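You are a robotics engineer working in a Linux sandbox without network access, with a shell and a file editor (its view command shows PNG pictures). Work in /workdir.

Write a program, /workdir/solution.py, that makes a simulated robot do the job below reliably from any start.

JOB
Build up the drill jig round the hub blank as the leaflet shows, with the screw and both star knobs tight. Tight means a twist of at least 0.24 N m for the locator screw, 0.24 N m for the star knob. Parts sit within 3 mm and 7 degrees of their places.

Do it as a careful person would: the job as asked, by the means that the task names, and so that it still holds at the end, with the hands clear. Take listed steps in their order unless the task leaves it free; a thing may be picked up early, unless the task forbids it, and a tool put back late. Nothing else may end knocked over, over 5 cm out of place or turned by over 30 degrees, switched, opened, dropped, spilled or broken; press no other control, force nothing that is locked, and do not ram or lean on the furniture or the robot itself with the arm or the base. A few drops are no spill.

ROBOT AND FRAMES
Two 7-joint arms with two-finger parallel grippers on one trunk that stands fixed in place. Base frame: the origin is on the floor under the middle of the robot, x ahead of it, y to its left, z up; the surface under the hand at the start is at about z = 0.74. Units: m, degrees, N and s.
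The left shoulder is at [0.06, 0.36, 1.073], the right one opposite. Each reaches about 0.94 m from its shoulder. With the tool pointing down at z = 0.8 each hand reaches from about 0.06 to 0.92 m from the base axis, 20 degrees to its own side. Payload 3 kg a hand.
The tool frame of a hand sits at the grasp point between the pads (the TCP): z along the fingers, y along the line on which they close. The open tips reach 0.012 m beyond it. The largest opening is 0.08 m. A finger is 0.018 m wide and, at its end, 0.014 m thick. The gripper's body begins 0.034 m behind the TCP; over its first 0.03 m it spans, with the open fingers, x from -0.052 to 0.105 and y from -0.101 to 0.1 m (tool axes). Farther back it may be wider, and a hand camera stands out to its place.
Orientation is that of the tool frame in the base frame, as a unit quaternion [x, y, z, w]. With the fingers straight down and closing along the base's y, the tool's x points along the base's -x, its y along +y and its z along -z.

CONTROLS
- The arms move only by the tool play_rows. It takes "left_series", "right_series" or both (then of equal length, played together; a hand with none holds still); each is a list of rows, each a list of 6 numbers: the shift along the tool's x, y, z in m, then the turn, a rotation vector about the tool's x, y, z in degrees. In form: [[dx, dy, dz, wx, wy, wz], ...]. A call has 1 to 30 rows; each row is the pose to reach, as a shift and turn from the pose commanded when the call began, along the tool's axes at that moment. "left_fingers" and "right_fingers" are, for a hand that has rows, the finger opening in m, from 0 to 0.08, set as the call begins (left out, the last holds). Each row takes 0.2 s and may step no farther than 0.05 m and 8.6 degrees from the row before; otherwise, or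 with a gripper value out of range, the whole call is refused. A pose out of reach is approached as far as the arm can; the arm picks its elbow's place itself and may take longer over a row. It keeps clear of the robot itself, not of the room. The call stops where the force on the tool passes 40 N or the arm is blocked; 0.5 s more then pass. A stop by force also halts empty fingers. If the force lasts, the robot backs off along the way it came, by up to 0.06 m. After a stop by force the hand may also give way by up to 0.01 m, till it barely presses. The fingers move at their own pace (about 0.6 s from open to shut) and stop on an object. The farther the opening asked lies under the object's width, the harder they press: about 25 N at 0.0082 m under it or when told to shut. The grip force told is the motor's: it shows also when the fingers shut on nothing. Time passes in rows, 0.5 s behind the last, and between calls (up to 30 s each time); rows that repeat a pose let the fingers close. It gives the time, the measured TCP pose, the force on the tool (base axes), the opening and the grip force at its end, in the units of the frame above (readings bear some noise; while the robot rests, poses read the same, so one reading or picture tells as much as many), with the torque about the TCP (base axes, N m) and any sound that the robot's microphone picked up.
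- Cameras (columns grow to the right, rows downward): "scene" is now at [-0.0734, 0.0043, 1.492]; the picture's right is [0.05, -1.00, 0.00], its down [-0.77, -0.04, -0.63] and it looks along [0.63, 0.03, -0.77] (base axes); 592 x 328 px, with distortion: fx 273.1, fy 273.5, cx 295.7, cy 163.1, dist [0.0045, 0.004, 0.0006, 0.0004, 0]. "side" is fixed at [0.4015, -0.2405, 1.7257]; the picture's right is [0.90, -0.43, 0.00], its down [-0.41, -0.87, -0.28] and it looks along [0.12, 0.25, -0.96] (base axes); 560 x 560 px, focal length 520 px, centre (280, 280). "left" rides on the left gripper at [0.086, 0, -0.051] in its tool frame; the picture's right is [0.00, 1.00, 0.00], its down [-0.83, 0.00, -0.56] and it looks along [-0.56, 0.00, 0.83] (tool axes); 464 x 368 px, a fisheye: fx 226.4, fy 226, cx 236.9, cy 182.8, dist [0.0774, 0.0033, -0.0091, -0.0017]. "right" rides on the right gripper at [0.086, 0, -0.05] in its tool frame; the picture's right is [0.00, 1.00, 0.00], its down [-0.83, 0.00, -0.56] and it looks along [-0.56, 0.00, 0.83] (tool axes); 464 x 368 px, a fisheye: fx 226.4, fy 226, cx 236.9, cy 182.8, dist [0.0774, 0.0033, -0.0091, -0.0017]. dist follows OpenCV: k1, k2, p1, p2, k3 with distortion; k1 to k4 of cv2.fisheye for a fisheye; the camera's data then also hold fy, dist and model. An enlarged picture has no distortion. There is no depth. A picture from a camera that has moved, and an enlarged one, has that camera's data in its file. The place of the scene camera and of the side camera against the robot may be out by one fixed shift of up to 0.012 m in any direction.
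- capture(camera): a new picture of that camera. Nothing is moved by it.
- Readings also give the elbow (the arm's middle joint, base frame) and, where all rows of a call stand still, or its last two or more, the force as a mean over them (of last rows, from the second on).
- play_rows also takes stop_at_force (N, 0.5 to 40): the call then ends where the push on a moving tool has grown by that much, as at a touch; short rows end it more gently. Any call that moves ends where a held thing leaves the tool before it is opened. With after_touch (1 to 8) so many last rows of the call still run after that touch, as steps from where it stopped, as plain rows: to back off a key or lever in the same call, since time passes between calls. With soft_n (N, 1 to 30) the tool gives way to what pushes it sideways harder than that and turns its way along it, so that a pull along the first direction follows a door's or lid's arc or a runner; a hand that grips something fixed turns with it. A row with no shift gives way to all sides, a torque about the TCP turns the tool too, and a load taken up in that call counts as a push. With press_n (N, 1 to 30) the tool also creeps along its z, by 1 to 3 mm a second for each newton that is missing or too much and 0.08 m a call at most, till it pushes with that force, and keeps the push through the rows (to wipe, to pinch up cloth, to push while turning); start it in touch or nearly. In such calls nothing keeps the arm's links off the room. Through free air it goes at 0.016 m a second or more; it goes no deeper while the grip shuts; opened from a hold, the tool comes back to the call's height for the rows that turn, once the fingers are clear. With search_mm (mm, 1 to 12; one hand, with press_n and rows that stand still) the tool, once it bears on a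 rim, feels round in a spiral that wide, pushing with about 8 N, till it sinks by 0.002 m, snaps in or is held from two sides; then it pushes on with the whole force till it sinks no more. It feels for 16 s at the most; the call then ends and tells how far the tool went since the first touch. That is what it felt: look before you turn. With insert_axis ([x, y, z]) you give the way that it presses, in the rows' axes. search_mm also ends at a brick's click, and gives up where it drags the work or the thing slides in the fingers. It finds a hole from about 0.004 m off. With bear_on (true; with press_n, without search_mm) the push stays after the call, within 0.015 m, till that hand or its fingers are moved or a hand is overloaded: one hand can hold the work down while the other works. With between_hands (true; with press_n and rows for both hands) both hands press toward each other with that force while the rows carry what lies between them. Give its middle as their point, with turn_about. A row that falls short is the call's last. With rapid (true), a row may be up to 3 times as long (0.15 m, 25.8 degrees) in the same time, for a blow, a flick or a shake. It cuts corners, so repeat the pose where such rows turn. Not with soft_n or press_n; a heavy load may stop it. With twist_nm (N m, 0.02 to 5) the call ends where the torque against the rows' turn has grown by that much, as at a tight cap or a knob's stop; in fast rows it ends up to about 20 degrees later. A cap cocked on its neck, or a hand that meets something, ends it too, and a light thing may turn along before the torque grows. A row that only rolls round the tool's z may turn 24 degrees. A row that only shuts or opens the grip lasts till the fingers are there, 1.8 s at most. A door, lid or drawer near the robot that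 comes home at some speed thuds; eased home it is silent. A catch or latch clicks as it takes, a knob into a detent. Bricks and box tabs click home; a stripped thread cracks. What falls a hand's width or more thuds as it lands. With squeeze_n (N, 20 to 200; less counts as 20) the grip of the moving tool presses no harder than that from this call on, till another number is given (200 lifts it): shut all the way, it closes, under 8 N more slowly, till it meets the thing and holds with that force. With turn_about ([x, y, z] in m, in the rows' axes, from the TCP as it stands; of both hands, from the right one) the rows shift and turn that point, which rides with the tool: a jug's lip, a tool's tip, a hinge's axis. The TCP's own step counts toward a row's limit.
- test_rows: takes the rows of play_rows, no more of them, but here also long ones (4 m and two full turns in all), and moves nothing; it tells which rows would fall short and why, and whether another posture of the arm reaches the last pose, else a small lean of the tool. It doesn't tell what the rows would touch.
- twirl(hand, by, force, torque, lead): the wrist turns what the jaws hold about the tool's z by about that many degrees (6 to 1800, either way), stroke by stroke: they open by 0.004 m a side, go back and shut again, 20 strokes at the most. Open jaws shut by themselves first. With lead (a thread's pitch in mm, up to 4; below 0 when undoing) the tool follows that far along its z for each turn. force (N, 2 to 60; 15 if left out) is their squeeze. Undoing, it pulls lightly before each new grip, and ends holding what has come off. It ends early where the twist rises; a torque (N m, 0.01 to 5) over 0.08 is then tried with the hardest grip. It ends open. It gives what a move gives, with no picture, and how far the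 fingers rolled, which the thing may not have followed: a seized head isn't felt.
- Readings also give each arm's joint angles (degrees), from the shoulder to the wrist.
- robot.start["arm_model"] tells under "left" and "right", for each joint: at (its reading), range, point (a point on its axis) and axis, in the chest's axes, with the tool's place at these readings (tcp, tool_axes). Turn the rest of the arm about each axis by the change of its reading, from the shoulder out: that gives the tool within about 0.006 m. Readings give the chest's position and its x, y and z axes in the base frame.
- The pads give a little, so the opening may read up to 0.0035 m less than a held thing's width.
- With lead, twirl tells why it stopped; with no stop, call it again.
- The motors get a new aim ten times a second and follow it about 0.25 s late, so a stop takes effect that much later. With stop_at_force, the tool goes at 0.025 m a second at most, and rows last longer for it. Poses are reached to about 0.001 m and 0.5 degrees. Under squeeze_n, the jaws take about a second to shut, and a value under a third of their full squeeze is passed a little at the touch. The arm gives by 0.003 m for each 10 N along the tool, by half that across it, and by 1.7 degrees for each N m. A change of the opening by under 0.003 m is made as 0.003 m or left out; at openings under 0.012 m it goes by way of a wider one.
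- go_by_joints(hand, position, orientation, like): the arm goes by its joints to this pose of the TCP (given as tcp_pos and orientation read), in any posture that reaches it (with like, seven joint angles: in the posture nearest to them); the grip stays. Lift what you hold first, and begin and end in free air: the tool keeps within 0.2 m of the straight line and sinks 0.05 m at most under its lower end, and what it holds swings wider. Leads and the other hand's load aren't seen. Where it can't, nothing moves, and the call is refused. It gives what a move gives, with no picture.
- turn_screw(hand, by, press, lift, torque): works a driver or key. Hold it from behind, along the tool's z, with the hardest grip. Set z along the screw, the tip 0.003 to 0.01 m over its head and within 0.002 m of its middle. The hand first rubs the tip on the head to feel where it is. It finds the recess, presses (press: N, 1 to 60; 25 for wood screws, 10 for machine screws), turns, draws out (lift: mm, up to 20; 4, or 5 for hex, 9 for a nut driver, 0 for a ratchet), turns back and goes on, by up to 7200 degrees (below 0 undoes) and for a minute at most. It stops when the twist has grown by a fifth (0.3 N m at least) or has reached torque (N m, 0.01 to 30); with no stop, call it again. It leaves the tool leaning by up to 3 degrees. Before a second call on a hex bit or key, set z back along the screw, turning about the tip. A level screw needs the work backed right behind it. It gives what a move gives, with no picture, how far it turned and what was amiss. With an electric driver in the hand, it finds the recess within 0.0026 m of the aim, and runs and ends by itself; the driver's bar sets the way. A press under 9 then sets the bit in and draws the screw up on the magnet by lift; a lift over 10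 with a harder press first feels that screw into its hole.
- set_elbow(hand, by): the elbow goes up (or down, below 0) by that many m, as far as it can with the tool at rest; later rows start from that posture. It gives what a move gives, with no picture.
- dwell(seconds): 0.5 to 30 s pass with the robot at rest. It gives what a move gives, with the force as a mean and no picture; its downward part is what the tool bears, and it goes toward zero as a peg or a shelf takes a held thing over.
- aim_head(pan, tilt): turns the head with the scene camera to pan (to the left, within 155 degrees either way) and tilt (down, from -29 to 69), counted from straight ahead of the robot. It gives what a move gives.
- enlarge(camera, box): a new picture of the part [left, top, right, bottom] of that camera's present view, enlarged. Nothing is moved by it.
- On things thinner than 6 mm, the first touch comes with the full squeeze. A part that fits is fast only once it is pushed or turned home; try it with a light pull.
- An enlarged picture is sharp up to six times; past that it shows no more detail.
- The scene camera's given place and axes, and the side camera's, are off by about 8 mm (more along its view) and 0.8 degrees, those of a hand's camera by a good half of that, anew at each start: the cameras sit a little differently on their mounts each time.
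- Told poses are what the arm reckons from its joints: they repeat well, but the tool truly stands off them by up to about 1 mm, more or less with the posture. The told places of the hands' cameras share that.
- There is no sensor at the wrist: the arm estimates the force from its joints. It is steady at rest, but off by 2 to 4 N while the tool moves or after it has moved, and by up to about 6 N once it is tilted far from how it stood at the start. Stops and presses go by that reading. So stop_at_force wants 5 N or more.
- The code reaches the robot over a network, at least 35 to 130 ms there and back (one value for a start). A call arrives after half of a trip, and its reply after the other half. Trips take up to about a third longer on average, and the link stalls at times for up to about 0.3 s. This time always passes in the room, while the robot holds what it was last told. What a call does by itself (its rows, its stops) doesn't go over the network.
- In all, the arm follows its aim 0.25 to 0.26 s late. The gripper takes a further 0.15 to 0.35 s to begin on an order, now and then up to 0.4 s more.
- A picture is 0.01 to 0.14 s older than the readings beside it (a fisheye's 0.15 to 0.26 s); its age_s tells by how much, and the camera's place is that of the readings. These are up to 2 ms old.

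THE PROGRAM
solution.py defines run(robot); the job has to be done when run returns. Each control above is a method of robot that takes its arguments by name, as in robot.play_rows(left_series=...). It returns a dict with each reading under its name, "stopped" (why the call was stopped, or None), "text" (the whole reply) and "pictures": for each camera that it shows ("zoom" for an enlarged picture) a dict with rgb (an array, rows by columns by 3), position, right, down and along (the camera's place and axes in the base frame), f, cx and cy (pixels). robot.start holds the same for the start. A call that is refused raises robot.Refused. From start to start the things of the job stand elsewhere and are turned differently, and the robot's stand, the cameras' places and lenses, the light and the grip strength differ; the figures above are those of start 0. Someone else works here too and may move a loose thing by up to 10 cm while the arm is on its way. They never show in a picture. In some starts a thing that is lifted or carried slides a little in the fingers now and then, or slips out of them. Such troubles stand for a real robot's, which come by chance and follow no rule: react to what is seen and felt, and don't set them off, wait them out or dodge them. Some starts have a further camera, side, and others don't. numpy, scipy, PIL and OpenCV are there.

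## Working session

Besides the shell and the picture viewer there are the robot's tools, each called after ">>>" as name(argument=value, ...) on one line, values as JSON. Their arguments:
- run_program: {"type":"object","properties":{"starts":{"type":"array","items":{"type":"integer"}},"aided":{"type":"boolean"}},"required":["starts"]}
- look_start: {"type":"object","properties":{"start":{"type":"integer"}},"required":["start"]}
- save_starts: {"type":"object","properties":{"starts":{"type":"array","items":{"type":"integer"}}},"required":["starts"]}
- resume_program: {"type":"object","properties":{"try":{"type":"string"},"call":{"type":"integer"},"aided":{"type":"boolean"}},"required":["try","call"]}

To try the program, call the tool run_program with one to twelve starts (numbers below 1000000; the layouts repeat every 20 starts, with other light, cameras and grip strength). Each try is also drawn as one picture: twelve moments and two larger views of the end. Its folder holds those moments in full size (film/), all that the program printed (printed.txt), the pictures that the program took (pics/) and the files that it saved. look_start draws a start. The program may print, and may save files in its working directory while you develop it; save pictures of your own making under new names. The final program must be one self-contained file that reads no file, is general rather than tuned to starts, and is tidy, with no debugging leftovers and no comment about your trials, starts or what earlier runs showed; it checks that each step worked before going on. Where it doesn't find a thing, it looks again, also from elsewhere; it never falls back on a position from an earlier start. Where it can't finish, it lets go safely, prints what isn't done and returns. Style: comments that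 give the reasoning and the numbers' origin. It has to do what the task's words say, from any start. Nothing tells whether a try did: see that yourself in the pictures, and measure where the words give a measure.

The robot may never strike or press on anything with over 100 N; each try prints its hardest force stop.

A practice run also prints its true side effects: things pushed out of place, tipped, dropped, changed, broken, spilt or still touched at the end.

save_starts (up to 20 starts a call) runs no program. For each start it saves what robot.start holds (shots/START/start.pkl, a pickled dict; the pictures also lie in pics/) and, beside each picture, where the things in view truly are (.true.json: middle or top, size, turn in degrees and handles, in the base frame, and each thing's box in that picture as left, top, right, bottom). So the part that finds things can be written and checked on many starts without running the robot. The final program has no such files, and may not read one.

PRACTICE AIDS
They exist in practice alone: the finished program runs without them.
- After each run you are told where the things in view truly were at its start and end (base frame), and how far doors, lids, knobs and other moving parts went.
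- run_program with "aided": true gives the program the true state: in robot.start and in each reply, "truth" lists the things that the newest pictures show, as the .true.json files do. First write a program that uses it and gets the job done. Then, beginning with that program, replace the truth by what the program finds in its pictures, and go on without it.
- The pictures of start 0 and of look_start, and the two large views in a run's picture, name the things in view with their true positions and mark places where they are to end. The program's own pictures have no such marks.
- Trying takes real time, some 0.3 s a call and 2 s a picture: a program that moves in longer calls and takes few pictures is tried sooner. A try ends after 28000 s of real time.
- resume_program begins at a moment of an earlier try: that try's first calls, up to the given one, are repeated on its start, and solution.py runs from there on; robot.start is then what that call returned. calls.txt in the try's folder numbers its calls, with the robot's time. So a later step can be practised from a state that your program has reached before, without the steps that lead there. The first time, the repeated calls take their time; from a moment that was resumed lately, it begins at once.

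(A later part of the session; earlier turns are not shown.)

```bash
cd /workdir && grep -n "looks" -A8 dev/src_019/20_shapes.py | head -60; cat dev/inject.py dev/x5.py dev/mk.sh dev/tg.py dev/ed.py dev/costs.py dev/idall.py dev/main.py; python3 --version
```

```text
74:    search_yaws = (0,)  # the turns at which it looks different
75-    tilts = ()  # how it may lie when it has fallen: on a side of the convex hull of its `profile`
76-
77-    @property
78-    def opening(self):
79-        """The fingers' opening that leaves 5 mm on each side of it."""
80-        return self.width + 3 * self.lobes + 10 * MM
81-
82-    @property
--
96:    def looks(self, pose):
97:        """The turns about the vertical at which it looks different when it rests like this."""
98-        return np.arange(0, 360, 10) if pose.lying else self.search_yaws
99-
100-    def skin(self):
101-        """Points on what faces upwards when it stands."""
102-        return np.vstack([disc(radius, high, *centre) for radius, _, high, *centre in self.cylinders])
103-
104-    def hides(self, points, eye):
105-        hidden = np.zeros(len(points), bool)
PLAN={}   # dev only: shape name -> list of shares of the carry at which the fingers open
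def arm_injector(job,robot):
    c0=Job.carry
    def carry(j,arm,goal):
        todo=PLAN.get(arm.held.shape.name)
        if not todo or sys._getframe(1).f_code.co_name!='line_up': return c0(j,arm,goal)
        share=todo.pop(0); m0=arm.move
        def move(first,rows,goal,**k):
            del arm.move
            n=max(1,min(len(rows)-2,int(share*len(rows))))
            arm.move(first,rows[:n],stride=20*MM)
            name=arm.held.shape.name
            arm.go(rows[n:n+3],fingers=arm.held.shape.opening+4*MM,rest=3)
            print('   INJECTED drop of',name,'at',arm.pose.pos,'share',share)
            arm.go(arm.aim.raised(0.06)); arm.grip(0)
            rep=robot.capture(camera=arm.side)
            print('   truth',[t for t in rep.get('truth',[]) if t['name']==name])
            raise Trouble('injected drop of the '+name)
        arm.move=move
        return c0(j,arm,goal)
    Job.carry=carry
def seed_of(robot): return int(abs(robot.start['left_tcp_pos'][0]*1e4+robot.start['right_tcp_pos'][1]*1e6))%100003
exec(open('/workdir/dev/inject.py').read())
def body(robot):
    job=Job(robot); arm_injector(job,robot); rng=np.random.default_rng(seed_of(robot))
    job.steps=[s for s in job.steps if s.shape not in (SCREW,)]
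    job.attempt(job.find_jig); job.attempt(job.survey)
    PLAN.update({'hex key':[rng.uniform(0.2,0.6)],'hub blank':[rng.uniform(0.4,0.9)],'bush plate':[rng.uniform(0.6,0.9)]})
    head=Step(KEY,height=45,host=job.steps[1],entry=18)
    def key_trip():
        job.line_up(job.fetch(KEY),head)
    job.attempt(job.fit,job.steps[1])
    try: key_trip()
    except Trouble as t: print('Setback',t); job.recover()
    def once(f,*a,n=2):
        for _ in range(n):
            try: f(*a); return True
            except Trouble as t: print('Setback',t); job.recover()
    print('== key back'); once(job.return_key,n=3)
    for a in job.arms:
        if a.held: once(job.leave,a)
    job.steps=[s for s in job.steps if s.shape in (BASE,LOCATOR,HUB,PLATE)]
    print('== hub'); once(job.fit,job.steps[2])
    if job.steps[2] not in job.done: job.steps.remove(job.steps[2])
    print('== plate')
    try: job.line_up(job.fetch(PLATE),job.steps[-1])
    except Trouble as t: print('Setback',t); job.recover()
    job.survey()
    for a in job.arms: job.park(a)
def run(robot): dev_run(robot,body)
# snapshot the sources into one dev file, so later edits do not disturb queued runs
cd /workdir; (cat src/*.py; grep -v "^for _f in sorted" dev/core.py; cat ${1:-dev/main.py}) > solution.py; python3 -c "exec(open('/workdir/solution.py').read())"
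exec(open('/workdir/dev/core.py').read())
import time,os
def first_job(run):
    f=sorted(glob.glob(f'/workdir/runs/{run}/state/*.pkl'))
    for p in f:
        job=load_job(p,None)
        if job.bench: return job
def test(run,k,shapes,ndone,tag):
    job=first_job(run); sv=sorted(glob.glob(f'/workdir/runs/{run}/survey*.pkl'))
    V0=[unpack(d) for d in pickle.load(open(sv[0],'rb'))]
    bench=Bench(V0,job.base.pose.pos,job.done[:1]+job.loose)
    V=[unpack(d) for d in pickle.load(open(sv[k],'rb'))]
    done=job.steps[:ndone]
    for v in V: v.blockers=done[1:]
    missing=[KEY]+[s.shape for s in leaflet_steps()[ndone:]]
    found=identify(V,missing,done,job.on_bench)
    found=[p for p in found if any(o.shape is p.shape and length(o.middle-p.middle)<6*MM for o in job.loose)]
    for p in found: missing.remove(p.shape)
    print(run,k,'missing',[s.name for s in missing])
    ims=[];labs=[]
    hint=lambda shape: job.base.pose.pos
    for shape in sorted(missing,key=lambda s:-s.radius):
        if shapes and shape not in shapes: continue
        t=time.time(); G=list(itertools.islice(guesses(V,shape,likely_places(V,shape,bench,done+found),hint(shape)),2))
        for g in G[:2]:
            vs=nearest_views(V,g.middle[None]) or V[:1]; sc=likeness(vs,g)
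            print('  ',shape.name,g.middle.round(3),round(g.pose.tilt),round(sc,2),f'{time.time()-t:.0f}s',flush=True)
            v=vs[0]; im=draw(v,[g],3); u=(v.project(g.middle)*3).astype(int); h=int(3*(max(shape.radius,shape.height/2)+25*MM)/v.pixel_size(g.middle))
            ims.append(cv2.resize(im[max(u[1]-h,0):u[1]+h,max(u[0]-h,0):u[0]+h],(300,300),interpolation=cv2.INTER_AREA)); labs.append(f'{run[-3:]} {shape.name} {sc:.2f}')
        if G: found.append(max(G,key=lambda g:likeness(nearest_views(V,g.middle[None]) or V[:1],g)))
    pickle.dump((ims,labs),open(f'/tmp/tg_{tag}_{run}_{k}.pkl','wb'))
if __name__=='__main__':
    for a in sys.argv[2:]:
        run,k,n=a.split(':'); test(run,int(k),None,int(n),sys.argv[1])
import sys,re; sys.path.insert(0,'/workdir/dev')
from sub import sub
def between(P,a,b,new):
    s=open(P).read(); i=s.index(a); j=s.index(b,i) if b else len(s); open(P,'w').write(s[:i]+new+s[j:])
H,S,V,A,B,J=['/workdir/src/'+n for n in('10_head.py','20_shapes.py','30_vision.py','40_arm.py','50_bench.py','60_job.py')]
exec(open('/workdir/dev/core.py').read())
import sys
for s in map(int,sys.argv[1:]):
    job=load_job('/workdir/runs/019_start406/state/266.pkl',None)
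    V,base=load_cal(s); V=[v for v in V if 'survey' in v.tag]
    job.base.pose=base; job.done=job.steps[:1]; job.loose=found_things(s); job.bumps=[]
    job.bench=Bench(V,base.pos,job.done+job.loose)
    out=[]
    for part in [p for p in job.loose if p.shape.radius<30*MM]:
        last=max(k for k,st in enumerate(job.steps) if st.shape is part.shape)
        later=job.best_grasp(part,job.steps[:last])[0]; cost=job.best_grasp(part,job.done)[0]
        if later>max(cost+3,7):
            out.append(f'ROOM {part.shape.name}({cost:.0f}<{later:.0f})')
            def wanted(places):
                return (places[...,0]<base.pos[0]+0.03)&(length((places-job.arms[0].shoulder)[...,:2])<0.72)
            job.loose.remove(part)
            spot=min(job.bench.free_spots(job.done+job.loose,wanted),key=lambda sp:job.best_grasp(Thing(part.shape,Pose(sp)),job.steps)[0])
            job.loose.append(Thing(part.shape,Pose(spot)))
    for st in job.steps[1:]:
        for shape in [st.shape]+[KEY]*(st.shape is SCREW):
            cost,arm,tool,part=min([(*job.best_grasp(p,job.done),p) for p in job.loose if p.shape is shape],key=lambda o:o[0])
            if shape is not KEY: job.loose.remove(part)
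            txt=f'{shape.name.split()[-1][:5]}:{cost:.0f}'
            if arm:
                hold=tool.inverse(); txt+=arm.side[0]+('' if ready(hold) else '*')
                if ready(hold) and shape is not KEY:
                    pts=job.obstacles(job.done+job.loose,st.pose.pos)
                    c=min(job.cost(arm,st.pose.spun(y)@tool,shape.opening,pts) for y in st.yaws); txt+=f'/{c:.0f}'
            out.append(txt)
            if shape is not KEY: job.done.append(st)
    print(s,' '.join(out),flush=True)
exec(open('/workdir/dev/core.py').read())
import time
from multiprocessing import Pool
cv2.setNumThreads(1)
ALL=[KEY]+[s.shape for s in leaflet_steps()[1:]]
s0=sightings
def sightings(*a):
    for sc,t in s0(*a):
        t.score=float(sc); yield sc,t
def one(s):
    V,jig=load_cal(s); V=[v for v in V if 'survey' in v.tag or 'wide' in v.tag] or V
    t=time.time()
    inside=lambda p:-0.35<(p-jig.pos)[0]<0.27 and -0.48<(p-jig.pos)[1]<0.4
    F=identify(V,ALL,[Thing(BASE,jig)],inside)
    T=truth_things(s); out=[]
    for f in F:
        d=min([length((f.middle-x.pose.pos)[:2]) for x in T if x.shape is f.shape],default=0)
        if f.score<0.52 or f.foot[2]>0.743 or f.pose.tilt>5 or d>5*MM: out.append((f.shape.name,round(f.score,2),round(f.pose.tilt),round(d/MM,1),round(f.foot[2],3)))
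    return s,len(V),len(F),round(time.time()-t),out
if __name__=='__main__':
    with Pool(2) as p:
        for r in p.imap(one,[int(a) for a in sys.argv[1:]] or range(20)): print(str(r).replace('np.float64',''),flush=True)
_run=run
def run(robot):
    dev_run(robot,_run)
Python 3.13.15
```

```bash
cd /workdir && ls runs | tail -30; for r in runs/019_*; do echo $r; grep -E "Setback|seat |Not done|The jig" $r/log.txt | head -30; done; grep -h "look_closely" runs/019_*/log.txt | awk '{print $4}' | sort -n | head -20 | tr '\n' ' '; echo; grep -h " inspect fit" runs/019_*/log.txt | awk '{print $4}' | sort -n | head -20 | tr '\n' ' '
```

```text
009_start116
009_start117
009_start118
009_start119
010_start200
010_start201
010_start205
010_start216
011_start216
012_start301
012_start303
012_start312
012_start316
013_start301
014_start301
015_start301
016_start404
016_start406
016_start412
016_start416
017_start412
018_start406
019_start216
019_start316
019_start404
019_start406
020_start501
020_start508
020_start513
020_start519
runs/019_start216
Setback: the star knob is not where it was.
   seat [ 0.0458  0.244  -0.4157]
   seat [-0.472  -0.3351  0.3748]
   seat [0.5336 0.2764 0.3985]
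   seat [ 0.2437 -0.2181  0.3338]
   seat [0.3279 0.0391 0.096 ]
   seat [0.1367 0.4543 0.6984]
   seat [0.2341 0.3183 0.3142]
   seat [ 0.1359 -0.0649  0.2741]
   seat [-0.1239  0.1024 -0.515 ]
   seat [0.1799 0.3136 0.6615]
   seat [-0.2407 -0.8661  0.8807]
   seat [-0.6482  1.0778  0.5132]
   seat [ 0.0465 -1.1049  0.8978]
   seat [0.3339 1.0674 0.8708]
   seat [-0.7256  0.9382  0.8138]
The jig is built.
runs/019_start316
   seat [ 0.0357 -0.0607 -0.1858]
   seat [-0.4218  0.0514  0.3891]
Setback: the key has not tightened the screw: the bit has found no recess.
   seat [ 0.5348 -0.2422  0.3788]
   seat [-0.1703  0.5656  0.6054]
   seat [-0.0469  0.0509  0.1331]
   seat [ 0.1776 -0.0539  0.7832]
Setback: the right arm was stopped: stopped in row 7 (right hand): the held thing left the tool; the commanded pose is now the measured one.
Setback: the left arm was stopped: stopped in row 8 (left hand): the held thing left the tool; the commanded pose is now the measured one.
   seat [0.1737 0.2944 0.2673]
   seat [ 0.5892 -0.091   0.3502]
   seat [ 0.003  -0.4328 -1.1025]
   seat [0.0771 0.6161 0.8948]
   seat [0.17   0.2732 1.1057]
   seat [-0.0137  0.7706  0.4983]
   seat [ 0.2463 -0.8479  0.5573]
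   seat [0.4089 0.7241 0.778 ]
   seat [-0.5127  0.6282  0.5472]
The jig is built.
runs/019_start404
   seat [ 0.3779  0.0441 -0.2066]
   seat [-0.1524  0.2223  0.094 ]
   seat [0.5389 0.2325 0.3933]
   seat [ 0.1218 -0.2571  0.2659]
Setback: the right arm was stopped: stopped in row 3 (right hand): the held thing left the tool; the commanded pose is now the measured one.
   seat [0.1348 0.241  0.1791]
   seat [ 0.4433 -0.0187  0.7215]
   seat [-0.6245  0.3143  0.1364]
   seat [-0.4444  0.096   0.2892]
   seat [ 0.1064  0.1831 -0.5258]
   seat [-0.2215  0.2944  0.8818]
   seat [-0.1839 -0.6733  0.9617]
   seat [-0.0183  1.0733  0.5397]
   seat [0.1857 0.6898 0.4731]
   seat [0.4302 0.4881 0.6487]
   seat [-0.0541 -0.7844  0.7346]
The jig is built.
runs/019_start406
   seat [ 0.161  -0.1808 -0.2085]
   seat [0.0147 0.3128 0.3187]
   seat [ 0.5778 -0.094   0.4227]
   seat [0.0529 0.5076 0.4645]
   seat [0.2463 0.3773 0.3702]
   seat [ 0.3583 -0.1234  0.828 ]
   seat [0.2487 0.3745 0.3057]
   seat [ 0.3411 -0.1018  0.2745]
Setback: no bush plate was found within reach.
Setback: no bush plate was found within reach.
Setback: no bush plate was found within reach.
Setback: no bush plate was found within reach.
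Setback: no bush plate was found within reach.
Setback: no bush plate was found within reach.
Not done: fit the bush plate; fit the star knob; fit the star knob; fit the large drill bush; fit the large drill bush; fit the small drill bush; fit the small drill bush.
0.10 0.10 0.10 0.10 0.10 0.11 0.12 0.12 0.12 0.13 0.13 0.13 0.14 0.14 0.15 0.15 0.15 0.16 0.17 0.17 
0.54 0.54 0.54 0.54 0.55 0.55 0.56 0.57 0.57 0.57 0.58 0.58 0.58 0.59 0.59 0.59 0.60 0.61 0.61 0.61 
```

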